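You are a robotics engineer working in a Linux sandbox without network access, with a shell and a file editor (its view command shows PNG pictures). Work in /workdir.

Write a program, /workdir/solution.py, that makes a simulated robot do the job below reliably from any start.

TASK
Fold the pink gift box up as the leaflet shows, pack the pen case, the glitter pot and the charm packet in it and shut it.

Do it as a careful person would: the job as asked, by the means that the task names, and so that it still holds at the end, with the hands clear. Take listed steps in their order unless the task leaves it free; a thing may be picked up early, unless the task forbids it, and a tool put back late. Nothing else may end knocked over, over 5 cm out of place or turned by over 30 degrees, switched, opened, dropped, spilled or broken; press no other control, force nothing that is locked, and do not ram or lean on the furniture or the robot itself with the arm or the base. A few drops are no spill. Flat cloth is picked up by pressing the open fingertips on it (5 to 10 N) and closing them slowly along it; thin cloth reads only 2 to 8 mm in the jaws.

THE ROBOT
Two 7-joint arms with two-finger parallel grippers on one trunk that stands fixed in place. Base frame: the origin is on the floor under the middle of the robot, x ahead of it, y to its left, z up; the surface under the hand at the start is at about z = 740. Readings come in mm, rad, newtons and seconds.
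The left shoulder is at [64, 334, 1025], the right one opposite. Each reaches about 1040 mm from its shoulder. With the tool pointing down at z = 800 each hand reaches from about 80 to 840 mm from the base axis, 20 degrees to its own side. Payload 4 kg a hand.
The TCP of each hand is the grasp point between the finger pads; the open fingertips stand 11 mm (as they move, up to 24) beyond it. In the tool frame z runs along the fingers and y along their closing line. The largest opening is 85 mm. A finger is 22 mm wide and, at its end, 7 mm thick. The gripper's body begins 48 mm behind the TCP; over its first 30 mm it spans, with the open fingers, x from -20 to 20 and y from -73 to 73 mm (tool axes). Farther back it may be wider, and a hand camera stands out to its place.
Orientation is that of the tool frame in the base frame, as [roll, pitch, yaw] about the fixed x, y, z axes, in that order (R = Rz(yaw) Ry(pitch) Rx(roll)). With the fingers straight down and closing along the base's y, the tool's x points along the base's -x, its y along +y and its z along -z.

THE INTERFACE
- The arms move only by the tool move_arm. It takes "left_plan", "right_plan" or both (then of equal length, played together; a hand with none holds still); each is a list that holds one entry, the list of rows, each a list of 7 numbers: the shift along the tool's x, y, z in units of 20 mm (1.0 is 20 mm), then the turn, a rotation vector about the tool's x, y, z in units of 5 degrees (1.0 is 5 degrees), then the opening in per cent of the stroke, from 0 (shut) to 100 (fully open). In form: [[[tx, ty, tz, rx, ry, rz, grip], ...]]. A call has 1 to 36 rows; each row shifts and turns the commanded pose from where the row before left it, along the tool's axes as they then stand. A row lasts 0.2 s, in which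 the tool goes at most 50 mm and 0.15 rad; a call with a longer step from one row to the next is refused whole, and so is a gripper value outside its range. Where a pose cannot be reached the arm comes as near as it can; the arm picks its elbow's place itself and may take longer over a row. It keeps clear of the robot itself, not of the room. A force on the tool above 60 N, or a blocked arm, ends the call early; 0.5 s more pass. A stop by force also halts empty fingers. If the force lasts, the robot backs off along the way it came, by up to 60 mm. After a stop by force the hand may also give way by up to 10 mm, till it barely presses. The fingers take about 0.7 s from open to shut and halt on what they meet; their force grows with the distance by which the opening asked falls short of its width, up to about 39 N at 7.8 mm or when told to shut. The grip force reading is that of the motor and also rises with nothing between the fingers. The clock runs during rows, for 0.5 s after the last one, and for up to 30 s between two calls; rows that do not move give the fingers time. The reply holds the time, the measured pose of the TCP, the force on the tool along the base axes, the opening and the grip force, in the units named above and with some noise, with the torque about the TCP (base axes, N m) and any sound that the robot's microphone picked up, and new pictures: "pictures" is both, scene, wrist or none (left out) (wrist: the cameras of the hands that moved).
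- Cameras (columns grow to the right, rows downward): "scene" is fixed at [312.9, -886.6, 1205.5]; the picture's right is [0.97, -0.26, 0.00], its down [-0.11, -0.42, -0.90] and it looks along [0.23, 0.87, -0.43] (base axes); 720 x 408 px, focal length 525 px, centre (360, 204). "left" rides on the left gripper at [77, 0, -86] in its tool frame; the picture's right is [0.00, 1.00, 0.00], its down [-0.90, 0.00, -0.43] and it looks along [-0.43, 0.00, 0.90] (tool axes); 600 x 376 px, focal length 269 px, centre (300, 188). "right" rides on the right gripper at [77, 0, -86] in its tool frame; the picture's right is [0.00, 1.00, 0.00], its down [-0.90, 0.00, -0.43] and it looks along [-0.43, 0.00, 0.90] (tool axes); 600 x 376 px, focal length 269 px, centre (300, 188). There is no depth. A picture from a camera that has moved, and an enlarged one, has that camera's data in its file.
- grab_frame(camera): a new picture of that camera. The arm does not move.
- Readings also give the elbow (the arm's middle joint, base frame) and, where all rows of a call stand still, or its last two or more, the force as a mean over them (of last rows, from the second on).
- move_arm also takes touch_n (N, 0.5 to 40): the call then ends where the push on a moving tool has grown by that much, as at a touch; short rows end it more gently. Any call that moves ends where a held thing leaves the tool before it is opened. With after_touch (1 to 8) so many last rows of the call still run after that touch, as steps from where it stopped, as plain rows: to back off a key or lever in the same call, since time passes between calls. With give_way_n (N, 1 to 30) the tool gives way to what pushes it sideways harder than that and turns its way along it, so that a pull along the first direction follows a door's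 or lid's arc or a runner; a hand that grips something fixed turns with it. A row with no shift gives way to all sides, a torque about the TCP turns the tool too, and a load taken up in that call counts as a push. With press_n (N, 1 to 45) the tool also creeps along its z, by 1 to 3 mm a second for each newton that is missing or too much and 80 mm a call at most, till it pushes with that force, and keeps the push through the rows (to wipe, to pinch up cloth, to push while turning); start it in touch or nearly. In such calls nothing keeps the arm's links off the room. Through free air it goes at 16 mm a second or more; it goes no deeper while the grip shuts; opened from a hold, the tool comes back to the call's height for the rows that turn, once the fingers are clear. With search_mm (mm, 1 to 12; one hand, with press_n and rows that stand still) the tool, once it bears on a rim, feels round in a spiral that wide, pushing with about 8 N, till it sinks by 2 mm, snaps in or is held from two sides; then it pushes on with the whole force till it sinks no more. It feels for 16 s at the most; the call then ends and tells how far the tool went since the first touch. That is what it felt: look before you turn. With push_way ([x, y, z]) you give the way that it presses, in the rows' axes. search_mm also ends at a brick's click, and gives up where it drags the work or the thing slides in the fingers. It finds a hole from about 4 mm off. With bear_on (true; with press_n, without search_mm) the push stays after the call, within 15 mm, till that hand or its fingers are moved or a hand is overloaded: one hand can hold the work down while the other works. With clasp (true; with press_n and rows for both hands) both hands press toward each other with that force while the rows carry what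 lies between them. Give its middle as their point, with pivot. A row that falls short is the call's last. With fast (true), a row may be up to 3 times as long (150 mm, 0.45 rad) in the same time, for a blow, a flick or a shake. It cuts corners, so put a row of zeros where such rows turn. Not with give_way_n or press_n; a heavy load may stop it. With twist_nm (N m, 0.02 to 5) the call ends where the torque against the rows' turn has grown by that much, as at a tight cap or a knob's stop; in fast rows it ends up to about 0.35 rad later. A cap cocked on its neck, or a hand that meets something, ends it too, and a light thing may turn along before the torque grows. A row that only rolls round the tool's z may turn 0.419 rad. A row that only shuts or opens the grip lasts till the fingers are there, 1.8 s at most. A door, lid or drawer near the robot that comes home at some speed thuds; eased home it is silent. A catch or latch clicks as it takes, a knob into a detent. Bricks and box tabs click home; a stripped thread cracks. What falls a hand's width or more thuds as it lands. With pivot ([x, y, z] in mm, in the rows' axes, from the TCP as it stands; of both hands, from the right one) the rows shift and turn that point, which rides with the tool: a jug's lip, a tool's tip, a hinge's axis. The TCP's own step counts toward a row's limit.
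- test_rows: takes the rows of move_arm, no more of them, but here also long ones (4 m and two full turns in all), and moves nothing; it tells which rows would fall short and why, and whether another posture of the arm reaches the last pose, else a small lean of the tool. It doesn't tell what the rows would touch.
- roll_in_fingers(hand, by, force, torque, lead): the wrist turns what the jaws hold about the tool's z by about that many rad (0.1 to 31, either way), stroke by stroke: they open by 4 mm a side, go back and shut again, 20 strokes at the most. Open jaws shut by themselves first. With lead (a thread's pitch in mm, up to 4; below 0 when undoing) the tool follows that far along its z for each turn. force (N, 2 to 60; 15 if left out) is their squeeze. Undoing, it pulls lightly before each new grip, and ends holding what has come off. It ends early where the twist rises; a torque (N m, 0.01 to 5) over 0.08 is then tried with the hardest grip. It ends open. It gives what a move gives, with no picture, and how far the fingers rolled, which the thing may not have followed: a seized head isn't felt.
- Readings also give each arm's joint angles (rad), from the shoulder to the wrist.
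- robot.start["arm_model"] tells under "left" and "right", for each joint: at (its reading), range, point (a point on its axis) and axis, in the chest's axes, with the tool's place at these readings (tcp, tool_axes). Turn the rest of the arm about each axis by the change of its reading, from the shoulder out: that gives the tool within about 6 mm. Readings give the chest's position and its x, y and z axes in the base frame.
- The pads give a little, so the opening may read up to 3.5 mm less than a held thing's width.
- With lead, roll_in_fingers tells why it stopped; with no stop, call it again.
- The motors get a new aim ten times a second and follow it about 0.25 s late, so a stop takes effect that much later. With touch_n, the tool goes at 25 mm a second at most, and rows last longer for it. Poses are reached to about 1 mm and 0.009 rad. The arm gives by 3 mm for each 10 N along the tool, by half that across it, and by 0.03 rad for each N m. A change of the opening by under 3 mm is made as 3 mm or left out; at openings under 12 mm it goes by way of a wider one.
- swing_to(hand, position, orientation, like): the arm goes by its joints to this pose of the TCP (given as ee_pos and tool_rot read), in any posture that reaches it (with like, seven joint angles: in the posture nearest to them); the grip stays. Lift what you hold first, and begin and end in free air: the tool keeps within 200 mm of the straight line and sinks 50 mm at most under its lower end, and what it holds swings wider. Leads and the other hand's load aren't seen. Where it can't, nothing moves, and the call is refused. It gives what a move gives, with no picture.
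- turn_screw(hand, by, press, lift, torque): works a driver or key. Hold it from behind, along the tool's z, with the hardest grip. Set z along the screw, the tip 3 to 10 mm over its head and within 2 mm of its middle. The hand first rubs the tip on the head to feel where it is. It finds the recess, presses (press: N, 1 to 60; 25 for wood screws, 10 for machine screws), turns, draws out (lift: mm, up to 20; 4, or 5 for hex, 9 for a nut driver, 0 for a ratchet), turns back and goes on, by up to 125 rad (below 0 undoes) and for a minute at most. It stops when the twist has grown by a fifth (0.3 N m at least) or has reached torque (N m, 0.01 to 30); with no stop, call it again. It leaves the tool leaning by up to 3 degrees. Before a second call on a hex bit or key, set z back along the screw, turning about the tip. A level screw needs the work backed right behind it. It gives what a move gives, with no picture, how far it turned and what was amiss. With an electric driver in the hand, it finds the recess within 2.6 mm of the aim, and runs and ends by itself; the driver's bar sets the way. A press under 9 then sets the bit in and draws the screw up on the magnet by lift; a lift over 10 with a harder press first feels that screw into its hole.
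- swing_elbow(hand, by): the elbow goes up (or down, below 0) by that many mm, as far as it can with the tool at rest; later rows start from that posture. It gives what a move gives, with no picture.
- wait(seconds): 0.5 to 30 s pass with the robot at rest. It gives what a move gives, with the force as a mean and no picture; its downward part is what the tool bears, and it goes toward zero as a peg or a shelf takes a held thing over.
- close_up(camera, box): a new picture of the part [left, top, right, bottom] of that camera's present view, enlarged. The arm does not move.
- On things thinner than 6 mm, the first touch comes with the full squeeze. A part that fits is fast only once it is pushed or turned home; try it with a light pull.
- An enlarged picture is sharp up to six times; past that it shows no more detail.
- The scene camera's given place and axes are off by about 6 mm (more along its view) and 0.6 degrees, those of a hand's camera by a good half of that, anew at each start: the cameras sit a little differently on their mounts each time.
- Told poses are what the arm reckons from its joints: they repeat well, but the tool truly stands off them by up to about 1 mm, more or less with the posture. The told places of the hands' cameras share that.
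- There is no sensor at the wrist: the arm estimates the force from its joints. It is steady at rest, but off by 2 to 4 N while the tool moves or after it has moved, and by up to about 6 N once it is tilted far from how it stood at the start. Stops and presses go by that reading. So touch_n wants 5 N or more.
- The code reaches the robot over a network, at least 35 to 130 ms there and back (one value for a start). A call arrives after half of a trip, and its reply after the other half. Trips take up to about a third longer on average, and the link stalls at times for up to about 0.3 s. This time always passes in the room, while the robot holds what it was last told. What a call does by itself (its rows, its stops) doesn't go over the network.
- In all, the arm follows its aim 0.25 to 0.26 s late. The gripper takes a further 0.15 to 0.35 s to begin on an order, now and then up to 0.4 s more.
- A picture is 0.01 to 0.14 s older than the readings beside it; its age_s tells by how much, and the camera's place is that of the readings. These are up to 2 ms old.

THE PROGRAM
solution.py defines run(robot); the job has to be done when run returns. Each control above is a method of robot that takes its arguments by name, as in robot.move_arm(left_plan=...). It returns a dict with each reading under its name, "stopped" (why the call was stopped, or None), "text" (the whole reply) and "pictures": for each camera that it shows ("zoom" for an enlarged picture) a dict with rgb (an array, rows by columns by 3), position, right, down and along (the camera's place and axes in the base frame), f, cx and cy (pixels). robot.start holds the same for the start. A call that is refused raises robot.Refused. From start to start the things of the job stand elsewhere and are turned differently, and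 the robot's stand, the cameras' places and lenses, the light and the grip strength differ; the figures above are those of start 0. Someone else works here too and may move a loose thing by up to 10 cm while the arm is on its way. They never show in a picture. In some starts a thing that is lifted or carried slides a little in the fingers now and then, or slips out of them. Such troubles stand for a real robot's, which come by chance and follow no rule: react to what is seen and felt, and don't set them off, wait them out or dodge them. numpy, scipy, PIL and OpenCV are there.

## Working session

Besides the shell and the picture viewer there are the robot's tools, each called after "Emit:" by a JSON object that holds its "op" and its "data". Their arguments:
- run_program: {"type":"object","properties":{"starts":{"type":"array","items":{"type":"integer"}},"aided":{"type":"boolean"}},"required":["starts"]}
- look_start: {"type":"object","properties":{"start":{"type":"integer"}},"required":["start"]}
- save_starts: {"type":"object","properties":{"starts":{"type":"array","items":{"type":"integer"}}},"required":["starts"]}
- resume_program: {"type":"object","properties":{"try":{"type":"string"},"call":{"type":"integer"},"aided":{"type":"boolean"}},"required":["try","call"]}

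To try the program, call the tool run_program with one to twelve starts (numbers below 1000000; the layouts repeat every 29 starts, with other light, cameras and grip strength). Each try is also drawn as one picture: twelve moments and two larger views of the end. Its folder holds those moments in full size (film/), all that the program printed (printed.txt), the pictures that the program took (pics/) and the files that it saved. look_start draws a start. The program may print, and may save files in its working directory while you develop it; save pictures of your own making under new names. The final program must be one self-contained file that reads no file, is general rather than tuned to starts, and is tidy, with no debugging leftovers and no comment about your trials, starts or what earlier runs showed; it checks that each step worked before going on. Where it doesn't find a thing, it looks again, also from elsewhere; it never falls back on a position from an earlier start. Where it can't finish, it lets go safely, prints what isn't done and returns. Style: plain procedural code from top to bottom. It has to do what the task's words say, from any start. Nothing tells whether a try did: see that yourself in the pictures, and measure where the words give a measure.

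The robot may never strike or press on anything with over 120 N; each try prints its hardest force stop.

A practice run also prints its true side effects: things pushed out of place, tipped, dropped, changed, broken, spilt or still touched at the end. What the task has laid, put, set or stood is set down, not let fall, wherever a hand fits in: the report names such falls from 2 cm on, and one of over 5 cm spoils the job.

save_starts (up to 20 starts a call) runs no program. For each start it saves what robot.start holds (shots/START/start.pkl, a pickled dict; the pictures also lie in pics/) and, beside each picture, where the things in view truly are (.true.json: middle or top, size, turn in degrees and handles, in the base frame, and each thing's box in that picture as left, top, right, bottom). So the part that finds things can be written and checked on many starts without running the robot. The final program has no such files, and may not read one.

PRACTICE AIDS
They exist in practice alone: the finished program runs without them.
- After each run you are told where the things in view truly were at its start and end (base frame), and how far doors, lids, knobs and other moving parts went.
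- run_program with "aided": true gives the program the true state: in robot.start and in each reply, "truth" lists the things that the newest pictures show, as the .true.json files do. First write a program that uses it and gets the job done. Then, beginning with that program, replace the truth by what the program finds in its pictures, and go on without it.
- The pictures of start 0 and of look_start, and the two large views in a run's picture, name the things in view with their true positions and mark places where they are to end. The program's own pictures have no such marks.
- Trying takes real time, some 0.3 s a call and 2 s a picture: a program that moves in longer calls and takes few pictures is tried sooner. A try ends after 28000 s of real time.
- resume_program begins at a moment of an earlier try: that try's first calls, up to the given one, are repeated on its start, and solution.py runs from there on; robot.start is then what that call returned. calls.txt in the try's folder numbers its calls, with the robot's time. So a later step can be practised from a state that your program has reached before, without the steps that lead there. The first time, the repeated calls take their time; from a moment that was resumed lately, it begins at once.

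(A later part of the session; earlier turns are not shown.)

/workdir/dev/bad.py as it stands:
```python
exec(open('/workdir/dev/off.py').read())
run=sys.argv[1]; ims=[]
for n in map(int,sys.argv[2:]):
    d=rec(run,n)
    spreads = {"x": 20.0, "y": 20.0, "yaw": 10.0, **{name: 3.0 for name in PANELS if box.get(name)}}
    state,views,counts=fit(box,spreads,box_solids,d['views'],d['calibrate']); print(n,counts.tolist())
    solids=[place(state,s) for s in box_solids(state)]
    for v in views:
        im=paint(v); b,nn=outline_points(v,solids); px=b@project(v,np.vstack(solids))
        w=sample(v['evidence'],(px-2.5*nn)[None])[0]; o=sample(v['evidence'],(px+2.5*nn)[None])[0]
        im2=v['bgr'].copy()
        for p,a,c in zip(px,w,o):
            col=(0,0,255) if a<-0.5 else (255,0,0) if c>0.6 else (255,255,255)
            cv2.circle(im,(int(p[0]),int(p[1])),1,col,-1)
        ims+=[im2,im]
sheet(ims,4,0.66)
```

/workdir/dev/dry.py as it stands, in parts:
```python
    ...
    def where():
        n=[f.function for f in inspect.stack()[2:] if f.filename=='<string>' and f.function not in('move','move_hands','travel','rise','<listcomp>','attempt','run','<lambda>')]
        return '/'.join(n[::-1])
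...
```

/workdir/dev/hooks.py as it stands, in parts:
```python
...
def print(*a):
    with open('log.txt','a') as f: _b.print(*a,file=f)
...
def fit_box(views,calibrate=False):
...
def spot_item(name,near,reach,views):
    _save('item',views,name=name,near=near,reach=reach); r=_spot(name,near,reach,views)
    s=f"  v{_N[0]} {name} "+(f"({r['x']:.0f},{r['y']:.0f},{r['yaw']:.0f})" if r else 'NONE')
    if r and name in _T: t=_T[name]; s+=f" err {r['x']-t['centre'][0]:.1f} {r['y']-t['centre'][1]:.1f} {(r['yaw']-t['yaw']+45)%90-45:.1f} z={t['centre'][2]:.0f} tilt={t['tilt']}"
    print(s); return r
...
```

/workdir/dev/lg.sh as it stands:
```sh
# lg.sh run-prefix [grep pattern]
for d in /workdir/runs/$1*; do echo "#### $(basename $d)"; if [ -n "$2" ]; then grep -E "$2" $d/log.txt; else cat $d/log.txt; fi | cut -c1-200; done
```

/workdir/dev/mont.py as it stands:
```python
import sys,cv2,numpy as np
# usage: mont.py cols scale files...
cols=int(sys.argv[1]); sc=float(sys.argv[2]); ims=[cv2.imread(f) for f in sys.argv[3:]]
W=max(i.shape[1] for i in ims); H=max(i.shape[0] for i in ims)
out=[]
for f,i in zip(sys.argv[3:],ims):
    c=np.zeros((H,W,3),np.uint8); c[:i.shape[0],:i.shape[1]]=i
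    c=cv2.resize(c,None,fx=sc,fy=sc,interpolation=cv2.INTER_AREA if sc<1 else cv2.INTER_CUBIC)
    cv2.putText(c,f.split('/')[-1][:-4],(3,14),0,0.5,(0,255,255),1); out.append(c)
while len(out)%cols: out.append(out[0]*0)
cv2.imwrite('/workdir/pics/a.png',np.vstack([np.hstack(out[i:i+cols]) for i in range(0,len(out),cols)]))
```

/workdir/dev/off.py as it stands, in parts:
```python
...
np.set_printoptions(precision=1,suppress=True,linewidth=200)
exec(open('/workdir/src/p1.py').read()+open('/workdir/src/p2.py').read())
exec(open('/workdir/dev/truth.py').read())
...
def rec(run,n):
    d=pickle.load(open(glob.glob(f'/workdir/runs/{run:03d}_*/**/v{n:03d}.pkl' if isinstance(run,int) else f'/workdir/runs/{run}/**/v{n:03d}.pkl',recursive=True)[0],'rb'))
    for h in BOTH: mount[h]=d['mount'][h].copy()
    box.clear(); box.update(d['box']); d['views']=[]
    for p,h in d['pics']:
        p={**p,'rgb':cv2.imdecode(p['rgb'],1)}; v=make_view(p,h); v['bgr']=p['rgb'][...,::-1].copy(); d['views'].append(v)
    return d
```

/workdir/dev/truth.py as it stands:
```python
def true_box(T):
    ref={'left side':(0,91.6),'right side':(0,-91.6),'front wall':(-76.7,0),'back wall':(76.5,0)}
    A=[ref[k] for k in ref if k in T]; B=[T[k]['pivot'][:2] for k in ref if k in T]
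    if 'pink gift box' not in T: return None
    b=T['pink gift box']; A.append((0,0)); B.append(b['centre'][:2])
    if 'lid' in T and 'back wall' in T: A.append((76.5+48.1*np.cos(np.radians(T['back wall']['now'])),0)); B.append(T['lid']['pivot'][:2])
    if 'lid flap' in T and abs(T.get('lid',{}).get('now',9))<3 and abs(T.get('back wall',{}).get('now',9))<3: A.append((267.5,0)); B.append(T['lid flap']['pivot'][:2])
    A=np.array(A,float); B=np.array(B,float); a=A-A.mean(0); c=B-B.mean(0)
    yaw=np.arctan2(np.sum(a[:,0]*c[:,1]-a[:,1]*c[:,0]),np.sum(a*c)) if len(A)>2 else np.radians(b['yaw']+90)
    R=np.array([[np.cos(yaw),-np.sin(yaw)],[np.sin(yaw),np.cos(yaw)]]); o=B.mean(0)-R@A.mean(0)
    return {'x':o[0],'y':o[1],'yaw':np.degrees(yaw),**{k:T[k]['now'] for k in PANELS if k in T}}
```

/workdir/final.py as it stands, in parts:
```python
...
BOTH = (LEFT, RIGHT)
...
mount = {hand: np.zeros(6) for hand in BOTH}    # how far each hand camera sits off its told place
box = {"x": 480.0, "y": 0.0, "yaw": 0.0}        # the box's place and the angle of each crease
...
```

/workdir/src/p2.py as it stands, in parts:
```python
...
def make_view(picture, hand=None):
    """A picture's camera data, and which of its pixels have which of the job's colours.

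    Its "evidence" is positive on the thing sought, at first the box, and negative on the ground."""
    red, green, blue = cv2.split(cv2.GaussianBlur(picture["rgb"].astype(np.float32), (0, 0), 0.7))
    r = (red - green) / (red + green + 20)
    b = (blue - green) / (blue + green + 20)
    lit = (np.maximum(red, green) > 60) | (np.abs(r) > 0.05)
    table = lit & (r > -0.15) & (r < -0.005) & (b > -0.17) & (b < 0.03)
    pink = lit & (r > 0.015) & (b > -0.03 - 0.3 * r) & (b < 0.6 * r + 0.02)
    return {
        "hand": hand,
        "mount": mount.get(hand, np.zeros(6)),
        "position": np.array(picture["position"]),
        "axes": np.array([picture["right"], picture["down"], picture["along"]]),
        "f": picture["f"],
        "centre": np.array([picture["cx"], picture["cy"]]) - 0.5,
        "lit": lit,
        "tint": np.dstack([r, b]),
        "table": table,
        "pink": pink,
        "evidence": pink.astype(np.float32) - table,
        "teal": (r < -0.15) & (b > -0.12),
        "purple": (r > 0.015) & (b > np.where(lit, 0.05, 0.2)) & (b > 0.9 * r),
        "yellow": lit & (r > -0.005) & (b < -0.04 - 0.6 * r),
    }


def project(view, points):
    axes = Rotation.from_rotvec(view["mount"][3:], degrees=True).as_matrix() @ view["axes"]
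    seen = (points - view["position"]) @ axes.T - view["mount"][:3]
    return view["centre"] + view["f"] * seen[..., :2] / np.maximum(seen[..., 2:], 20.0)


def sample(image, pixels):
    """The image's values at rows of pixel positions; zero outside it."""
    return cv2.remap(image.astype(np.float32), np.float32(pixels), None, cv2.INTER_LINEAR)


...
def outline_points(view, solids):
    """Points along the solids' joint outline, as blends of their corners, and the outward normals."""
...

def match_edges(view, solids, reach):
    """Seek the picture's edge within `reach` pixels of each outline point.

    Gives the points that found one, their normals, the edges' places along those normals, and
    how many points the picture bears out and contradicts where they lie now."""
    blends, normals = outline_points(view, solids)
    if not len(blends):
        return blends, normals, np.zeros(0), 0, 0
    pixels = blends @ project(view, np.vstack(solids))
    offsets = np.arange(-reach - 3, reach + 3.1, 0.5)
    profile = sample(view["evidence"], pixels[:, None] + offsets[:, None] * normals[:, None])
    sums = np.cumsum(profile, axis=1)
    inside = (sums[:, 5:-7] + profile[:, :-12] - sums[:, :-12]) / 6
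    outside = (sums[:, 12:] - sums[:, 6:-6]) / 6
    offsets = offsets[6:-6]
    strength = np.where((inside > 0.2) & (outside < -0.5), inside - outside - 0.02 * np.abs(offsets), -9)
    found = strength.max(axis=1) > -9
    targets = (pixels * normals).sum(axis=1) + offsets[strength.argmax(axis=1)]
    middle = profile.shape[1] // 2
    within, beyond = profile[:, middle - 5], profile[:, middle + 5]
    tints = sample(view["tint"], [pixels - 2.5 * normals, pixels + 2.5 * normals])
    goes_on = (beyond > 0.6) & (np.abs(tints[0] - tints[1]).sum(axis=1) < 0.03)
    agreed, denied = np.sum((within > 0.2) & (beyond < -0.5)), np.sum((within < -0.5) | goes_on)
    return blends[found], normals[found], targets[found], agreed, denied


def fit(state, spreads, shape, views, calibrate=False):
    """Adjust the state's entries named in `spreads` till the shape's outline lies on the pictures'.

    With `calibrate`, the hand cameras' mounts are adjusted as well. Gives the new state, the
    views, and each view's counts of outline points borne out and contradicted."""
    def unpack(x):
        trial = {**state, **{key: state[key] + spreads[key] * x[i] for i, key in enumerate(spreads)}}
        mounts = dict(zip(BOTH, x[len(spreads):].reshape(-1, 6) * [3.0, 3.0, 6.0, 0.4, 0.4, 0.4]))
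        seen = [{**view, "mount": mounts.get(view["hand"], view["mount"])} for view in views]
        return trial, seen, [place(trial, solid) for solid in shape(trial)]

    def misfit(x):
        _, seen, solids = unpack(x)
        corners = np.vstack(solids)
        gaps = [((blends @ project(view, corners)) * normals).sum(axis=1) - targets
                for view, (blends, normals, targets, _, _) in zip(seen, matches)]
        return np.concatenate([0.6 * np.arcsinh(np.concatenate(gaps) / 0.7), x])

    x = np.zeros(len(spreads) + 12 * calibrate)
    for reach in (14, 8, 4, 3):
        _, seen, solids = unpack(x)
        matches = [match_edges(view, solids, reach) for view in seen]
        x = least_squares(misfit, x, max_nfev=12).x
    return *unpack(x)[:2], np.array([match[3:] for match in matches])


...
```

```bash
cd /workdir && bash dev/lg.sh 042_start9; bash dev/lg.sh 042_start0; ls -la --time-style=full-iso runs/042_*/calls.txt runs/042_*/solution.py runs/042_*/v001.pkl
```

```text
#### 042_start9
  v1 t=43 n=4 ok (452,99,35.7) err [ 1.3 -0.5  0.2]
   mount [1.53, -0.91, 13.02, -0.18, 0.02, 0.03] [-0.96, 0.44, 8.01, -0.01, 0.01, -0.02]
   table_edge -> 295.8
  v2 pen case (420,344,19) err -0.6 -4.1 0.8 z=749 tilt=0
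  v3 glitter pot (418,-192,0) err 0.7 0.5 4.0 z=750 tilt=0
  v4 charm packet (540,-186,13) err -1.7 2.9 1.7 z=749 tilt=0
   clear_lane -> 99.1
== set the blank square [491, 99]
  v5 t=53 n=2 BAD (452,99,35.7) err [ 1.3 -0.5  0.2]
set the blank square: the blank has been moved
  v6 t=67 n=2 ok (452,99,35.7) err [ 1.1 -0.6  0.2]
  v7 t=77 n=2 BAD (452,99,35.7) err [ 1.1 -0.6  0.2]
set the blank square: the blank has been moved
  v8 t=91 n=2 ok (452,99,35.7) err [ 1.1 -0.5  0.2]
  v9 t=101 n=2 BAD (452,99,35.7) err [ 1.1 -0.5  0.2]
set the blank square: the blank has been moved
  v10 t=115 n=2 ok (452,99,35.7) err [ 1.2 -0.4  0.2]
Not done: could not set the blank square
#### 042_start0
  v1 t=35 n=4 ok (454,-145,-14.2) err [1.4 0.5 0.2]
   mount [0.66, 1.71, 4.62, -0.51, -0.2, -0.13] [-1.23, 2.47, 4.07, -0.4, -0.04, 0.05]
   table_edge -> 246.4
  v2 pen case (520,144,66) err -0.8 -0.0 0.1 z=749 tilt=0
  v3 glitter pot (384,-388,0) err 0.2 1.7 -22.0 z=750 tilt=0
  v4 charm packet (494,-408,-24) err -0.0 3.4 -0.5 z=749 tilt=0
   clear_lane -> -144.5
== set the blank square [445, -145]
  v5 t=41 n=2 ok (454,-144,-14.2) err [1.1 0.8 0.2]
  v6 t=66 n=2 ok (445,-144,-0.3) err [1.5 0.3 0. ]
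== fold the right side and its ears [-1]
  v7 t=82 n=1 ok (445,-145,-0.4) err [ 1.5 -0.  -0.1]
   bite -> 11.1
  v8 t=124 n=1 ok (445,-144,-0.3) err [ 0.9 -0.3  0. ] RS=95/96 RFE=-44/-45 RBE=-44/-45
  v9 t=165 n=2 ok (445,-142,-1.1) err [0.9 0.  0. ] RS=90/88 RFE=98/99 RBE=96/93
== fold the left side and its ears [1]
  v10 t=182 n=1 ok (445,-141,-1.1) err [1.1 0.3 0. ]
   bite -> 12.4
  v11 t=224 n=1 ok (445,-144,-1.0) err [ 0.9 -0.2  0.3] LS=92/96 LFE=-44/-44 LBE=-43/-44 RFE=102/98
  v12 t=267 n=2 ok (445,-143,-1.1) err [0.9 0.3 0.1] LS=90/88 LFE=98/96 LBE=96/94
== fold the front wall []
  v13 t=282 n=1 ok (445,-143,-1.1) err [0.8 0.8 0.1]
   bite -> 10.6
   raise_front done t=304 {'LFE': 95.9, 'FW': 81.0, 'WT': 20.6, 'LS': 87.8, 'IW': 57.5, 'LBE': 93.6, 'RFE': 98.5, 'RS': 88.2, 'RBE': 93.3}
   roll_inner_wall done t=327 {'LFE': 88.9, 'FW': 52.1, 'WT': 28.1, 'LS': 90.5, 'IW': 77.0, 'RFE': 89.0, 'RS': 90.5}
   press_tabs done t=341 {'LFE': 96.0, 'RFE': 98.6}
   press_tabs done t=355 {}
   press_tabs done t=369 {'FW': 50.0}
  v14 t=377 n=2 ok (446,-144,-0.9) err [1.3 0.2 0.3] FW=39/50 WT=80/28 IW=22/77 LS=94/91 RS=94/91
fold the front wall: not right yet
  v15 t=393 n=1 ok (446,-145,-0.6) err [ 1.3 -0.7  0.6] FW=42/50
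   raise_front done t=404 {}
fold the front wall: the front wall is not in the fingers
  v16 t=431 n=2 ok (454,-147,-2.2) err [ 1.6 -0.3  0.4] FW=48/9 WT=90/126 IW=90/49 LFE=99/104 RFE=103/104
  v17 t=449 n=1 ok (453,-147,-2.1) err [-0.3 -0.1  0.5] FW=23/17 WT=89/79 IW=92/20 LFE=99/96 RFE=103/99
   bite -> 27.0
   raise_front done t=475 {'FW': 17.4, 'WT': 79.3, 'IW': 20.2}
fold the front wall: the front wall is not in the fingers
  v18 t=501 n=2 ok (454,-147,-2.3) err [ 1.6 -0.2  0.1] FW=0/10 WT=89/125 IW=85/52 LFE=101/105 RFE=105/105
Not done: could not fold the front wall
-rw-r--r-- 1 agent agent    4611 1970-01-01 00:00:00.000000000 +0000 runs/042_start0/calls.txt
-rw-r--r-- 1 agent agent   57718 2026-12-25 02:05:57.662221836 +0000 runs/042_start0/solution.py
-rw-r--r-- 1 agent agent 1167163 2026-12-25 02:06:57.927941011 +0000 runs/042_start0/v001.pkl
-rw-r--r-- 1 agent agent   10523 1970-01-01 00:00:00.000000000 +0000 runs/042_start6/calls.txt
-rw-r--r-- 1 agent agent   57718 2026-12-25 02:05:57.589689937 +0000 runs/042_start6/solution.py
-rw-r--r-- 1 agent agent 1168817 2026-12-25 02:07:27.015385932 +0000 runs/042_start6/v001.pkl
-rw-r--r-- 1 agent agent     947 1970-01-01 00:00:00.000000000 +0000 runs/042_start9/calls.txt
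-rw-r--r-- 1 agent agent   57718 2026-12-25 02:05:57.793833436 +0000 runs/042_start9/solution.py
-rw-r--r-- 1 agent agent 1179267 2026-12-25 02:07:13.775069457 +0000 runs/042_start9/v001.pkl
```

```bash
cd /workdir && bash dev/lg.sh 042_start6
```

```text
#### 042_start6
  v1 t=45 n=4 ok (594,43,-23.6) err [ 0.8 -0.5 -0. ]
   mount [1.6, 2.92, 5.29, -0.08, 0.15, 0.43] [-3.84, 1.07, 7.51, -0.6, -0.04, -0.54]
   table_edge -> 350.4
  v2 pen case (570,335,47) err -3.3 -3.3 1.4 z=749 tilt=0
  v3 glitter pot (466,-227,0) err -0.8 1.2 28.0 z=750 tilt=0
  v4 charm packet (595,-260,2) err 0.7 2.5 -0.2 z=749 tilt=0
   clear_lane -> 43.5
== set the blank square [545, 43]
  v5 t=52 n=2 ok (593,44,-23.1) err [-0.3  0.3  0.5]
  v6 t=77 n=2 ok (548,43,-0.5) err [ 1.4 -1.3  0.1]
== fold the right side and its ears [-1]
  v7 t=94 n=1 ok (547,43,-0.6) err [ 0.9 -1.3  0. ]
   bite -> 13.8
  v8 t=137 n=1 ok (547,43,-0.4) err [-0.3 -1.9  0.1] RS=95/96 RFE=-45/-44 RBE=-43/-44
  v9 t=178 n=2 ok (552,50,-1.4) err [ 0.2 -1.2  0.1] RS=91/88 RFE=98/102 RBE=93/100
== fold the left side and its ears [1]
  v10 t=194 n=1 ok (552,51,-1.3) err [ 0.7 -0.5  0.2] RFE=101/102 RBE=96/100
   bite -> 12.8
  v11 t=237 n=1 ok (552,49,-1.3) err [ 0.  -1.1  0.3] LS=96/96 LFE=-47/-44 LBE=-44/-44
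  v12 t=280 n=2 ok (552,49,-1.3) err [ 0.1 -0.7  0.2] LS=89/88 LFE=98/94 LBE=93/92 RFE=104/102
== fold the front wall []
  v13 t=297 n=1 ok (552,47,-1.3) err [ 0.1 -1.8  0.2]
   bite -> 10.6
   raise_front done t=318 {'LFE': 94.2, 'IW': 40.1, 'WT': 31.2, 'FW': 83.8, 'LS': 88.1, 'RS': 87.9, 'RBE': 100.3, 'RFE': 101.7, 'LBE': 92.3}
   roll_inner_wall done t=341 {'LFE': 89.6, 'IW': 102.8, 'WT': 76.1, 'FW': 89.6, 'LS': 90.2, 'RS': 90.2, 'RFE': 89.6}
   TEXT heard: click, click
   press_tabs done t=355 {'IW': 88.4, 'WT': 90.8}
  v14 t=363 n=2 ok (553,49,-0.9) err [-0.1 -1.   0.1] FW=90/89 WT=88/91 IW=90/88 LFE=98/90 RFE=104/90
== draw the box nearer [430, 43]
  v15 t=387 n=2 ok (433,43,0.1) err [ 1.6 -1.5  0.1]
== crease one wing of the lid [-1, 0]
  v16 t=404 n=1 ok (434,43,0.0) err [ 2.5 -1.8  0.1] LS=92/90
   bite -> 13.9
  v17 t=445 n=1 ok (435,43,0.4) err [ 2.5 -1.2  0.1] RLW=102/94
  v18 t=452 n=2 ok (433,43,0.4) err [ 2.  -1.5  0.2] RLW=98/94
== crease the other wing and the flap [1, 1]
  v19 t=468 n=1 ok (434,43,0.6) err [ 2.3 -1.4  0.4]
   bite -> 13.0
  v20 t=510 n=1 ok (435,43,0.5) err [ 2.9 -2.   0.2] LLW=99/98
   bite -> 10.5
  v21 t=551 n=1 ok (436,42,0.6) err [ 3.8 -1.7  0.2] LF=58/52
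  v22 t=559 n=2 ok (435,42,0.5) err [ 3.7 -1.8  0.2] RS=94/90
== lift the lid []
  v23 t=576 n=1 ok (435,42,0.5) err [ 3.4 -1.4  0.1]
  v24 t=615 n=2 ok (433,42,0.1) err [ 2.3 -1.4 -0.1] FW=93/89 BW=18/19 RLW=93/90
== stand the back wall up []
  v25 t=639 n=1 ok (431,42,0.7) err [-0.1 -1.1  0.5] LF=55/51
   s1 push_lid_up:6 t=649 -2.0 -14.0 -13 {'RLW': 89.7, 'BW': 19.4, 'LLW': 97.7, 'lid': -2.2, 'LF': 80.0} F [2. 1. 0.] [-0.  1. 20.]
   s2 push_lid_up:7 t=653 -4.0 -21.0 -18 {'BW': 90.6, 'lid': 14.3, 'LF': 43.0} F [ 2.  1. -1.] [-2.  1. 20.]
   push_lid_up done t=653 {}
  v26 t=688 n=2 BAD (431,42,0.7) err [ 3.5 21.8 17.7] BW=56/44 LF=55/43
  v27 t=688 n=2 ok (430,19,-16.3) err [ 2.2 -1.7  0.6] FW=90/89 BW=44/44 LF=46/43 LLW=102/98
== pack the pen case ['pen case']
  v28 pen case (575,343,46) err 1.5 5.1 0.2 z=749 tilt=0
   gripped pen case 29.1 lean 0
  v29 t=719 n=1 ok (428,18,-17.0) err [ 0.8 -2.9 -0. ]
  v30 t=731 n=3 BAD (428,18,-17.0) err [ 0.4 -2.9 -0. ]
  v31 t=731 n=3 BAD (428,28,-17.0) err [ 0.4  7.1 -0. ]
  v32 t=748 n=2 ok (428,19,-16.5) err [-0.2 -1.2  0.4]
  v33 pen case (468,5,-107) err -0.6 5.7 0.4 z=752 tilt=0
== pack the glitter pot ['glitter pot']
  v34 glitter pot (466,-226,0) err -1.4 2.3 28.0 z=750 tilt=0
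   gripped glitter pot 43.2 lean 0
  v35 t=778 n=1 ok (427,20,-16.5) err [-0.9 -0.1  0.4]
  v36 t=791 n=3 ok (427,21,-16.6) err [-0.7  0.8  0.4] LF=49/43 LS=90/90
  v37 glitter pot (417,66,-17) err -1.3 2.5 27.5 z=753 tilt=0
== pack the charm packet ['charm packet']
  v38 charm packet (593,-259,3) err -0.7 3.0 0.6 z=749 tilt=0
   gripped charm packet 49.3 lean 0
  v39 t=811 n=1 ok (427,20,-16.5) err [-0.8 -0.3  0.5]
  v40 t=822 n=3 ok (427,21,-16.3) err [-0.8  0.   0.6]
  v41 charm packet (395,-2,-17) err -0.8 3.0 -1.0 z=752 tilt=0
== set the box square [430, 43]
  v42 t=850 n=2 ok (434,43,0.1) err [ 2.9 -1.6  0. ] WT=86/88 IW=90/91 RLW=96/90
== shut the lid []
  v43 t=873 n=1 ok (432,44,0.1) err [ 1.5 -0.9  0.1]
   s3 push_lid_up:6 t=882 -1.0 1.0 0 {'IW': 91.1, 'WT': 88.1, 'BW': 41.8, 'lid': -0.1} F [ 1.  1. -0.] [-1. -1. 24.]
   s4 push_lid_up:7 t=885 -1.0 1.0 0 {'BW': 84.5, 'lid': 5.2} F [ 1.  1. -0.] [-2. -1. 24.]
   push_lid_up done t=885 {}
   s5 shut_lid:8 t=889 -1.0 1.0 0 {'BW': 80.6, 'lid': 59.9, 'LF': -3.3} F [5. 0. 0.] [-3. -1. 23.]
   s6 shut_lid:11 t=892 -1.0 1.0 0 {'BW': 86.8, 'lid': 53.1, 'LF': 13.1} F [ 0.  1. -1.] [1. 2. 0.]
   s7 shut_lid:12 t=895 -1.0 1.0 0 {'BW': 90.6, 'lid': 66.2} F [0. 1. 1.] [1. 2. 0.]
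   s8 shut_lid:13 t=898 -0.0 1.0 0 {'RBE': 90.4, 'LBE': 89.8, 'BW': 84.2, 'lid': 69.5, 'LF': 52.3} F [7. 2. 3.] [-7.  1.  1.]
   s9 shut_lid:14 t=900 -8.0 1.0 0 {'BW': 66.3, 'lid': 48.4, 'LF': 23.4} F [3. 0. 0.] [ 1. -1.  0.]
   s10 shut_lid:16 t=902 -18.0 1.0 1 {'BW': 69.0, 'lid': 45.8} F [ 1.  1. -0.] [ 1. -1.  0.]
   s11 shut_lid:17 t=906 -18.0 1.0 1 {} F [ 1.  1. -0.] [ 1. -0.  1.]
   s12 shut_lid:18 t=908 -18.0 1.0 1 {} F [ 1.  0. -0.] [-1.  0.  1.]
   s13 shut_lid:19 t=911 -18.0 1.0 1 {} F [ 1.  0. -0.] [0. 0. 1.]
   s14 shut_lid:20 t=913 -18.0 1.0 1 {'BW': 64.5, 'lid': 50.1, 'LF': 45.1} F [4. 1. 0.] [-1.  1.  3.]
   s15 shut_lid:21 t=916 -18.0 1.0 1 {'LF': 76.5} F [3. 1. 0.] [-2.  1.  5.]
   s16 shut_lid:23 t=928 -20.0 1.0 1 {'lid': 47.8, 'LF': 38.6} F [ 1.  1. -1.] [0. 1. 1.]
   s17 shut_lid:24 t=932 -20.0 1.0 1 {'BW': 49.5, 'lid': 36.3} F [-1.  1. -1.] [0. 1. 1.]
  v44 t=948 n=2 ok (417,43,1.5) err [ 4.4 -1.3  0.3] BW=54/49 lid=32/36 LF=61/38 LBE=94/89 LLW=108/98 RBE=99/90 RLW=99/90
shut the lid: not right yet
  v45 t=973 n=1 ok (417,43,1.2) err [ 5.1 -1.2  0. ] BW=58/49 RS=90/90
   s18 push_lid_up:6 t=982 -5.0 2.0 0 {} F [1. 1. 0.] [-2.  0. 22.]
   s19 push_lid_up:7 t=985 -5.0 1.0 0 {'BW': 56.8, 'lid': 38.6} F [ 0.  0. -1.] [-2.  0. 22.]
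   push_lid_up done t=985 {}
   s20 shut_lid:8 t=988 -4.0 1.0 0 {'BW': 78.8, 'lid': 60.0, 'LF': -0.2} F [5. 1. 2.] [-1.  0. 21.]
   s21 shut_lid:11 t=992 -4.0 2.0 0 {'BW': 81.1, 'LF': 6.4} F [ 1.  2. -0.] [1. 1. 2.]
   s22 shut_lid:12 t=995 -4.0 2.0 0 {'BW': 89.7, 'lid': 66.3} F [0. 2. 1.] [1. 1. 2.]
   s23 shut_lid:13 t=997 9.0 2.0 0 {'BW': 85.2, 'lid': 74.4, 'LF': 3.5} F [2. 2. 2.] [-4.  2.  1.]
   s24 shut_lid:14 t=1000 -18.0 1.0 2 {'BW': 59.7, 'lid': 51.3, 'LF': 7.6} F [1. 1. 1.] [-0.  1.  1.]
   s25 shut_lid:16 t=1002 -21.0 1.0 2 {'BW': 65.1} F [ 0.  0. -0.] [-0.  1.  1.]
   s26 shut_lid:17 t=1005 -21.0 1.0 2 {'lid': 49.2} F [ 0.  0. -0.] [-1.  1.  0.]
   s27 shut_lid:18 t=1007 -21.0 1.0 2 {} F [ 0.  0. -0.] [1. 0. 0.]
   s28 shut_lid:19 t=1010 -21.0 1.0 2 {} F [ 0.  0. -0.] [0. 1. 0.]
   s29 shut_lid:20 t=1013 -21.0 1.0 2 {} F [ 0.  0. -0.] [-0.  1.  0.]
   s30 shut_lid:21 t=1016 -21.0 1.0 2 {} F [ 0.  0. -0.] [-1.  0.  1.]
   s31 shut_lid:23 t=1027 -22.0 1.0 2 {} F [ 0.  0. -0.] [-0.  0.  1.]
   s32 shut_lid:24 t=1031 -22.0 1.0 2 {'BW': 49.8, 'lid': 39.5} F [ 1.  0. -1.] [-0.  0.  1.]
  v46 t=1048 n=2 BAD (417,43,1.2) err [21.8 -0.2 -2.2] BW=80/49 lid=6/39 LF=48/9
  v47 t=1048 n=2 BAD (397,43,5.2) err [ 1.8 -0.2  1.8] BW=60/49 lid=24/39
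  v48 t=1053 n=2 BAD (417,43,1.2) err [21.8 -0.2 -2.2] BW=80/49 lid=6/39
  v49 t=1053 n=2 BAD (397,43,5.2) err [ 1.8 -0.2  1.8] BW=70/49 LF=54/9
  v50 t=1060 n=2 ok (421,44,3.6) err [25.2  0.2  0.2] BW=80/49 lid=9/39
shut the lid: not right yet
  v51 t=1084 n=1 ok (423,45,6.5) err [33.   1.5  2.9] RS=94/90
   s33 push_lid_up:6 t=1093 -33.0 2.0 -2 {'BW': 47.1} F [1. 1. 0.] [1. 0. 1.]
   s34 push_lid_up:7 t=1094 -33.0 2.0 -2 {} F [1. 1. 0.] [1. 1. 1.]
   push_lid_up done t=1094 {}
   s35 shut_lid:8 t=1098 -33.0 2.0 -2 {'BW': 74.0, 'lid': 56.2} F [1. 1. 0.] [1. 0. 1.]
   s36 shut_lid:11 t=1101 -47.0 3.0 -2 {'BW': 71.2, 'lid': 52.1} F [ 2.  2. -0.] [1. 0. 0.]
   s37 shut_lid:12 t=1104 -48.0 3.0 -2 {'BW': 76.6, 'lid': 59.0} F [2. 1. 3.] [1. 0. 0.]
   s38 shut_lid:13 t=1106 -48.0 3.0 -2 {'LF': -4.2} F [4. 1. 1.] [-1. -0.  0.]
   s39 shut_lid:14 t=1109 -55.0 2.0 -1 {'BW': 70.6, 'lid': 49.6, 'LF': 12.4} F [ 1.  0. -0.] [ 1. -1.  1.]
   s40 shut_lid:16 t=1111 -55.0 2.0 -1 {} F [ 1.  0. -1.] [ 1. -1.  1.]
   s41 shut_lid:17 t=1115 -54.0 2.0 -1 {'BW': 50.8, 'lid': 63.7, 'LF': 32.3} F [ 2.  0. -1.] [0. 1. 3.]
   s42 shut_lid:18 t=1117 -54.0 2.0 -1 {'BW': 43.5, 'lid': 73.1, 'LF': 53.8} F [ 1.  1. -1.] [-0.  0.  3.]
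   s43 shut_lid:19 t=1120 -54.0 2.0 -1 {'BW': 52.6, 'lid': 48.6, 'LF': 17.1} F [ 2.  1. -1.] [1. 1. 0.]
   s44 shut_lid:20 t=1122 -54.0 2.0 -1 {} F [ 2.  0. -1.] [ 0.  1. -1.]
   s45 shut_lid:21 t=1125 -54.0 2.0 -1 {} F [ 2.  0. -1.] [1. 1. 1.]
   s46 shut_lid:23 t=1136 -54.0 2.0 -1 {} F [ 2.  1. -1.] [ 1.  1. -0.]
   s47 shut_lid:24 t=1140 -54.0 2.0 -1 {'BW': 50.2, 'lid': 40.5} F [ 1.  1. -1.] [ 1.  1. -0.]
  v52 t=1157 n=2 BAD (423,45,6.5) err [54.   3.7  1.8] BW=90/50 lid=12/40 LF=84/17
  v53 t=1157 n=2 ok (379,41,5.0) err [10.3 -0.5  0.3] BW=63/50 lid=27/40
shut the lid: not right yet
Not done: could not shut the lid
```

```bash
cd /workdir && python3 dev/mont.py 4 1 runs/042_start6/s0[1-9].png runs/042_start6/s1[0-2].png
```

```text
(no output)
```

View /workdir/pics/a.png

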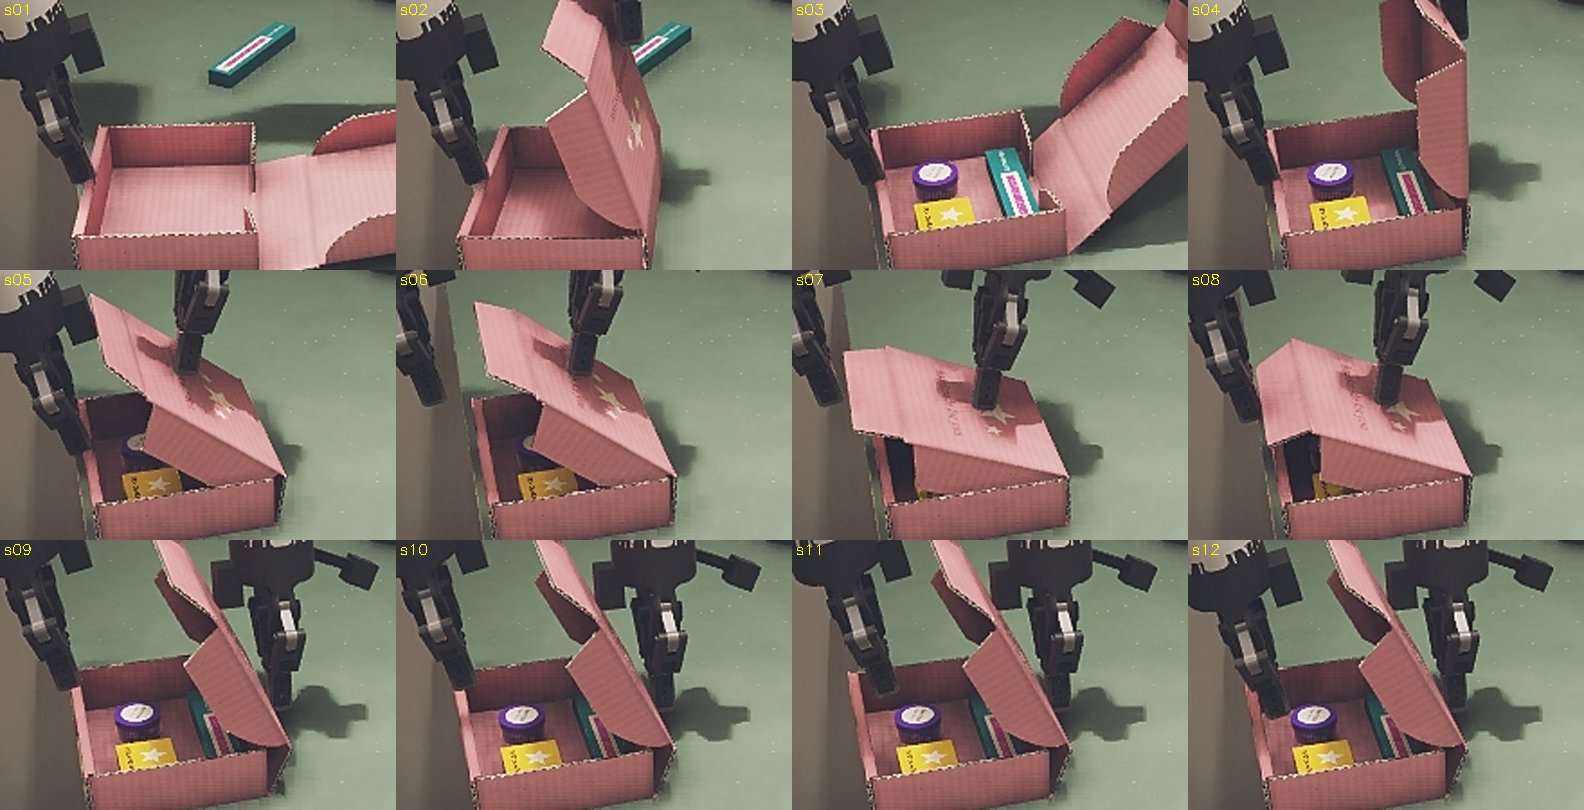

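```bash
cd /workdir && python3 dev/bad.py 042_start9 5; cp pics/a.png pics/b.png; python3 dev/bad.py 042_start6 30 44; python3 -c "
import cv2,numpy as np
cv2.imwrite('/workdir/pics/a.png',np.vstack([cv2.imread('/workdir/pics/b.png'),cv2.imread('/workdir/pics/a.png')]))"
```

```text
5 [[79, 41], [109, 1]]
30 [[113, 82], [304, 26], [148, 4]]
44 [[267, 6], [268, 36]]
```

View /workdir/pics/a.png

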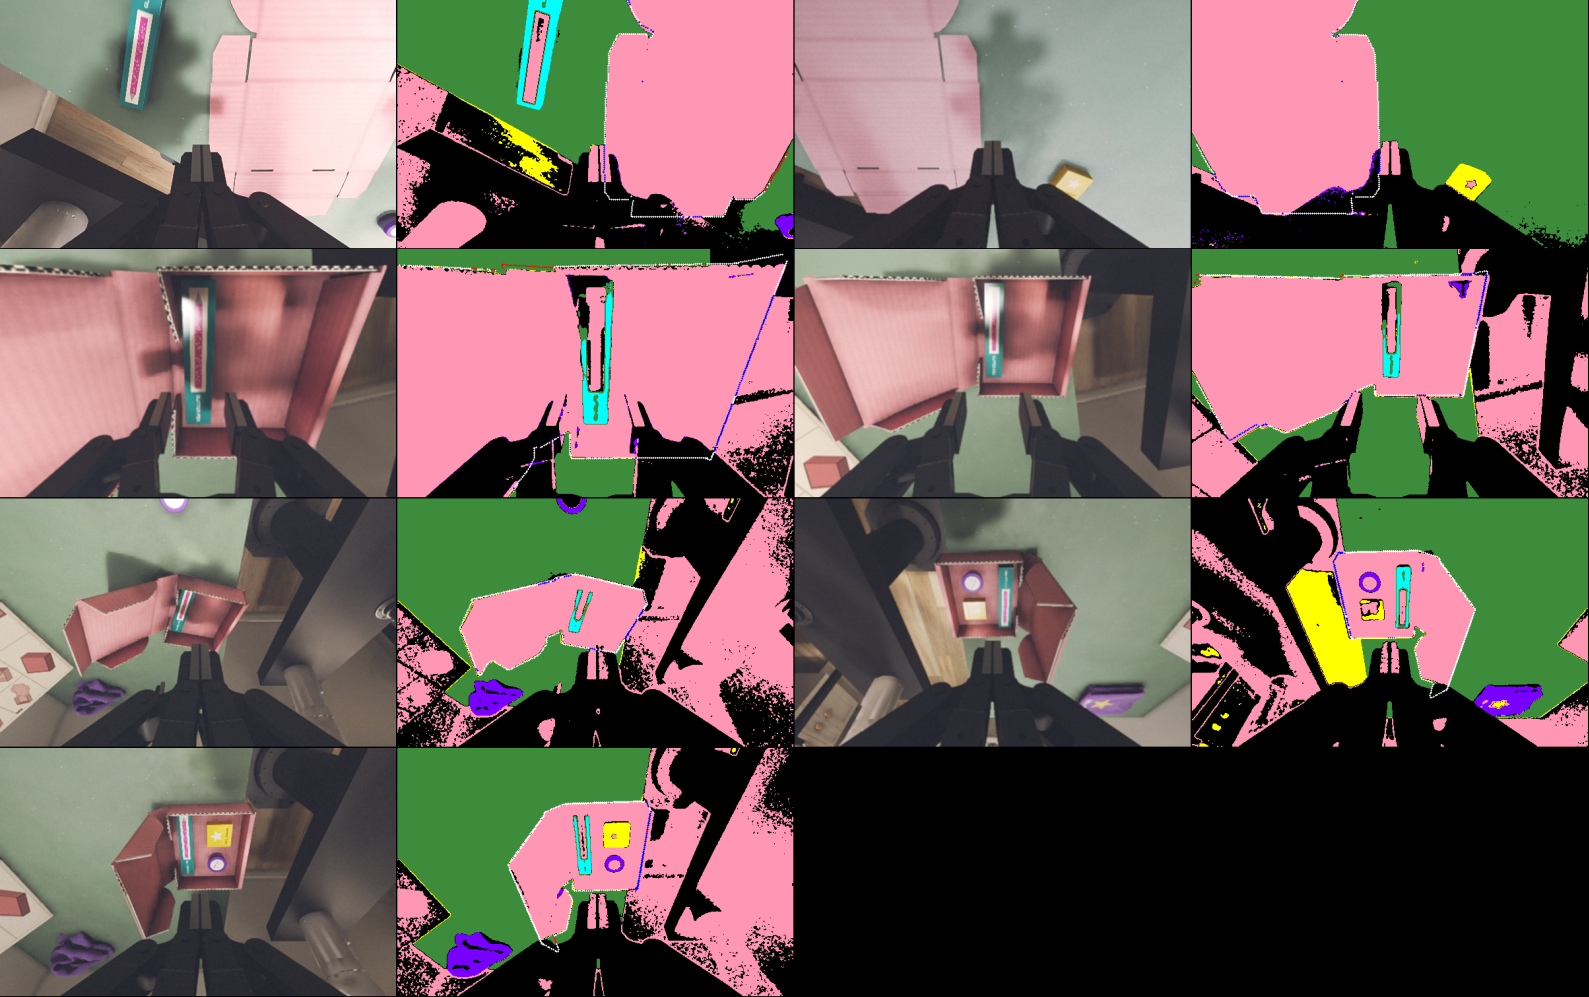

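```bash
cd /workdir && cat > dev/chain.py <<'E'
# re-run the vision chain of a run (calibration first), errors against truth: chain.py runs...
exec(open('/workdir/dev/off.py').read())
import os
if os.path.exists('/workdir/dev/try.py'): exec(open('/workdir/dev/try.py').read())
tot=[]; toti=[]
for run in sys.argv[1:]:
  for dd in sorted(glob.glob(f'/workdir/runs/{run}*')):
    M=None; E=[]; EI=[]; bad=[]
    for f in sorted(glob.glob(dd+'/v*.pkl')):
        n=int(f[-7:-4]); d=rec(os.path.basename(dd),n); T=d['T']
        if M is not None:
            for h in BOTH: mount[h][:]=M[h]
        if d['kind']=='item':
            t=T.get(d['name'])
            if not t or t['tilt']>3: continue
            r=spot_item(d['name'],d['near'],max(80,d['reach']),d['views'])
            if r: EI.append((r['x']-t['centre'][0],r['y']-t['centre'][1],n,d['name'][0]))
            else: bad.append(f'{n}{d["name"][0]}')
            continue
        tb=true_box(T)
        if d['calibrate'] and M is not None: continue
        if abs(box['yaw']-tb['yaw'])>5 or np.hypot(box['x']-tb['x'],box['y']-tb['y'])>12 or tb.get('lid',0)>15: continue
        ok=fit_box(d['views'],d['calibrate'])
        if d['calibrate']: M={h:mount[h].copy() for h in BOTH}; print(os.path.basename(dd),M[1],M[-1])
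        if ok: E.append([box[k]-tb[k] for k in('x','y','yaw')])
        else: bad.append(n)
    E=np.array(E); tot+=list(E); toti+=[e[:2] for e in EI]
    print('   box mean',E.mean(0),'max',np.abs(E).max(0),'bad',bad); print('   items',' '.join(f'{n}{c}:{a:.0f},{b:.0f}' for a,b,n,c in EI))
print('rms',np.sqrt(np.mean(np.square(tot),0)).round(2).tolist(),np.sqrt(np.mean(np.square(toti),0)).round(2).tolist())
E
rm -f dev/try.py; time python3 dev/chain.py 040 041_start1 042
```

```text
040_start12 [-0.7  2.6  1.4 -0.2  0.1  0.2] [ 1.1 -1.5 -0.8 -0.2 -0.3  0.4]
   box mean [ 0.1 -1.5  0.3] max [1.5 2.8 0.5] bad []
   items 2p:-2,-4 3g:-1,-1 4c:0,0 27p:-3,-2 28p:-3,-2 29p:-1,-2 30p:-1,-3 31p:-2,-3 32p:-1,-2 33p:0,-3 34p:-1,-3 35p:-1,-3 36p:-1,-2 37p:-2,-2 38p:-3,-2 39p:-1,-2 41p:-2,-3 42p:-2,-2 43p:-1,-2 44p:-2,-3 45p:2,-2 46p:-1,-2 47p:-1,-3 48p:-1,-3 49p:-1,-2 50p:-1,-3 51p:-2,-2 52p:-1,-2 54p:-2,-2 55p:-2,-1 56p:-1,-2 57p:-2,-3 58p:-2,-3 59p:-1,-2 60p:-1,-3 61p:-1,-3 62p:-1,-2 63p:-2,-3 64p:-2,-3 65p:-1,-2
041_start1 [ 3.  -1.1  5.8 -0.1  0.1 -0.2] [-4.2  0.1  0.3 -0.3 -0.2 -0.1]
   box mean [ 1.7  0.  -0.2] max [3.4 0.7 0.5] bad ['40p']
   items 2p:-0,-2 3g:0,2 4c:0,2 33p:0,-0 41p:0,-1 42p:-0,-1 44p:-0,-7 45g:-0,2 47g:1,-1 48c:-0,2 50c:1,3
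042_start0 [ 0.7  1.7  4.6 -0.5 -0.2 -0.1] [-1.2  2.5  4.1 -0.4 -0.   0.1]
   box mean [1.1 0.1 0.2] max [1.6 0.8 0.6] bad []
   items 2p:-1,-0 3g:0,2 4c:-0,3
042_start6 [ 1.6  2.9  5.3 -0.1  0.2  0.4] [-3.8  1.1  7.5 -0.6 -0.  -0.5]
   box mean [ 1.1 -1.2  0.2] max [3.8 2.9 0.6] bad [30, 31]
   items 2p:-3,-3 3g:-1,1 4c:1,2 28p:2,5 33p:-1,6 34g:-1,2 37g:-1,2 38c:-1,3 41c:-1,3
042_start9 [ 1.5 -0.9 13.  -0.2  0.   0. ] [-1.   0.4  8.  -0.   0.  -0. ]
   box mean [ 1.2 -0.5  0.2] max [1.3 0.6 0.2] bad [5, 7, 9]
   items 2p:-1,-4 3g:1,1 4c:-2,3
rms [1.55, 1.15, 0.28] [1.45, 2.59]
real	2m16.361s
user	2m43.780s
sys	0m0.434s
```

```bash
cd /workdir && python3 - <<'E'
def sub(f,a,b):
    s=open(f).read(); assert s.count(a)==1,(f,a,s.count(a)); open(f,'w').write(s.replace(a,b))
def block(f,start,end,new):
    s=open(f).read(); a=s.index(start); b=s.index(end,a+1) if end else len(s); open(f,'w').write(s[:a]+new+s[b:])
p2='src/p2.py'
sub(p2,'''    red, green, blue = cv2.split(cv2.GaussianBlur(picture["rgb"].astype(np.float32), (0, 0), 0.7))
''','''    rgb = cv2.GaussianBlur(picture["rgb"].astype(np.float32), (0, 0), 0.7)
    red, green, blue = cv2.split(rgb)
''')
sub(p2,'''        "tint": np.dstack([r, b]),
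''','''        "tint": np.dstack([r, b]),
        "colour": rgb - GREY * rgb.mean(axis=2, keepdims=True),
''')
block(p2,'def match_edges(','def fit(','''def match_edges(view, solids, reach):
    """Seek the picture's edge within `reach` pixels of each outline point.

    Gives the points that found one, their normals, the edges' places along those normals, and
    how many points the picture bears out and contradicts where they lie now."""
    blends, normals = outline_points(view, solids)
    if not len(blends):
        return blends, normals, np.zeros(0), 0, 0
    pixels = blends @ project(view, np.vstack(solids))

    def across(image, offsets):
        return sample(view[image], pixels[:, None] + np.atleast_2d(offsets)[..., None] * normals[:, None])

    offsets = np.arange(-reach - 3, reach + 3.1, 0.5)
    profile = across("evidence", offsets)
    sums = np.cumsum(profile, axis=1)
    inside = (sums[:, 5:-7] + profile[:, :-12] - sums[:, :-12]) / 6
    outside = (sums[:, 12:] - sums[:, 6:-6]) / 6
    offsets = offsets[6:-6]
    strength = np.where((inside > 0.2) & (outside < -0.5), inside - outside - 0.02 * np.abs(offsets), -9)
    found = strength.max(axis=1) > -9
    edges = offsets[strength.argmax(axis=1)]

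    # The edge lies where the colour has changed halfway.
    colours = across("colour", edges[:, None] + np.arange(-4.75, 5, 0.5))
    colours -= colours[:, -3:].mean(axis=1, keepdims=True)
    change = colours[:, :3].mean(axis=1, keepdims=True)
    shares = np.sum(colours * change, axis=2) / (np.sum(change ** 2, axis=2) + 1e-6)
    edges += np.clip(0.5 * np.clip(shares, 0, 1).sum(axis=1) - 5, -2.5, 2.5)

    within, beyond = across("evidence", [-3.5, 3.5]).T
    goes_on = (beyond > 0.6) & (np.abs(np.diff(across("tint", [-3.5, 3.5]), axis=1)).sum(axis=(1, 2)) < 0.03)
    agreed, denied = np.sum((within > 0.2) & (beyond < -0.5)), np.sum((within < -0.5) | goes_on)
    return blends[found], normals[found], ((pixels * normals).sum(axis=1) + edges)[found], agreed, denied


''')
E
echo "GREY=float(os.environ['G'])" > dev/try.py; (G=1 OMP_NUM_THREADS=1 python3 dev/chain.py 040 041_start1 042 > /tmp/g1 &  G=0 OMP_NUM_THREADS=1 python3 dev/chain.py 040 041_start1 042 > /tmp/g0; wait); cut -c1-220 /tmp/g1 /tmp/g0
```

```text
040_start12 [-1.8  0.4 -0.7  0.1  0.1  0.1] [ 2.2 -3.8 -3.4  0.2 -0.2  0.5]
   box mean [-0.5 -1.3  0.2] max [1.3 2.4 0.5] bad []
   items 2p:-2,-2 3g:-1,-3 4c:0,-1 27p:-1,-0 28p:-1,0 29p:-1,-2 30p:-0,-2 31p:-0,-2 32p:-1,-2 33p:-2,-2 34p:-0,-2 35p:-0,-2 36p:-0,-2 37p:-0,-2 38p:-1,0 39p:-1,-2 41p:-0,-2 42p:-0,-2 43p:-1,-2 44p:-0,-2 45p:-0,-2 46p:-1,
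041_start1 [ 3.1 -1.6  3.9  0.   0.1 -0.2] [-2.7 -0.3 -1.  -0.2 -0.1  0.1]
   box mean [ 1.   0.7 -0.2] max [1.8 1.4 0.5] bad ['40p', '41p']
   items 2p:-0,-1 3g:-0,-0 4c:-0,0 33p:1,-0 42p:-0,-2 44p:2,8 45g:0,0 47g:1,-2 48c:-1,0 50c:0,2
042_start0 [ 0.6  0.9  3.8 -0.4 -0.2 -0.2] [-0.2  1.1  2.5 -0.1  0.   0.1]
   box mean [1.  0.5 0.1] max [1.5 1.2 0.4] bad []
   items 2p:0,1 3g:0,1 4c:0,2
042_start6 [0.8 1.2 1.8 0.2 0.2 0.4] [-1.6 -0.3  5.4 -0.3  0.1 -0.4]
   box mean [ 0.5 -0.7  0.3] max [2.1 1.8 1.2] bad []
   items 2p:-4,-0 3g:-1,-0 4c:-1,0 28p:1,3 33p:-1,3 34g:-0,0 37g:-1,1 38c:-1,1 41c:-0,1
042_start9 [-0.7 -0.2  9.3 -0.1 -0.  -0. ] [-0.4 -0.6  5.5  0.3  0.  -0. ]
   box mean [1.  0.1 0.1] max [1.3 0.4 0.1] bad []
   items 2p:-1,-1 3g:1,-1 4c:0,1
rms [0.97, 0.97, 0.29] [0.89, 1.8]
040_start12 [-3.6 -1.2 -1.8  0.3 -0.   0.1] [ 4.1 -5.1 -4.3  0.3 -0.1  0.5]
   box mean [-1.2 -1.3  0.2] max [3.1 4.4 0.6] bad []
   items 2p:1,-2 3g:0,-2 4c:1,-3 27p:1,0 28p:1,0 29p:2,-1 30p:1,0 31p:2,1 32p:2,-1 33p:-0,-1 34p:1,0 35p:1,0 36p:2,-1 37p:1,0 38p:0,2 39p:1,-1 41p:1,0 42p:1,0 43p:1,-1 44p:1,0 45p:1,0 46p:2,-1 47p:2,0 48p:2,1 49p:2,-1 50
041_start1 [ 2.2 -2.6  3.2  0.1  0.1 -0.2] [-2.1 -0.1 -1.6 -0.2 -0.1  0.1]
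   box mean [ 0.4  0.8 -0.3] max [1.2 2.  1.1] bad ['40p', '41p']
   items 2p:1,-1 3g:1,0 4c:1,0 33p:1,1 42p:0,-2 44p:-0,0 45g:-0,-0 47g:1,-1 48c:-0,-0 50c:-0,2
042_start0 [-0.8 -1.1  2.8 -0.2 -0.2 -0.2] [ 1.5 -0.1  1.3  0.   0.1  0.2]
   box mean [ 0.8  1.  -0. ] max [1.6 2.3 0.3] bad []
   items 2p:1,-0 3g:1,1 4c:1,1
042_start6 [-0.6 -1.5  0.4  0.5  0.1  0.4] [-0.2 -0.2  4.8 -0.3  0.2 -0.3]
   box mean [-0.1 -0.   0.2] max [3.1 3.4 0.7] bad []
   items 2p:1,-3 3g:0,-0 4c:-0,0 28p:1,1 33p:-0,1 34g:-0,-1 37g:-2,-0 38c:0,0 41c:-1,0
042_start9 [-1.2  0.7  8.1 -0.1  0.  -0. ] [ 0.5 -1.8  4.3  0.4  0.1 -0. ]
   box mean [1.  0.2 0.2] max [1.6 0.6 0.3] bad []
   items 2p:-0,-1 3g:1,-1 4c:2,1
rms [1.11, 1.48, 0.36] [1.21, 1.13]
```

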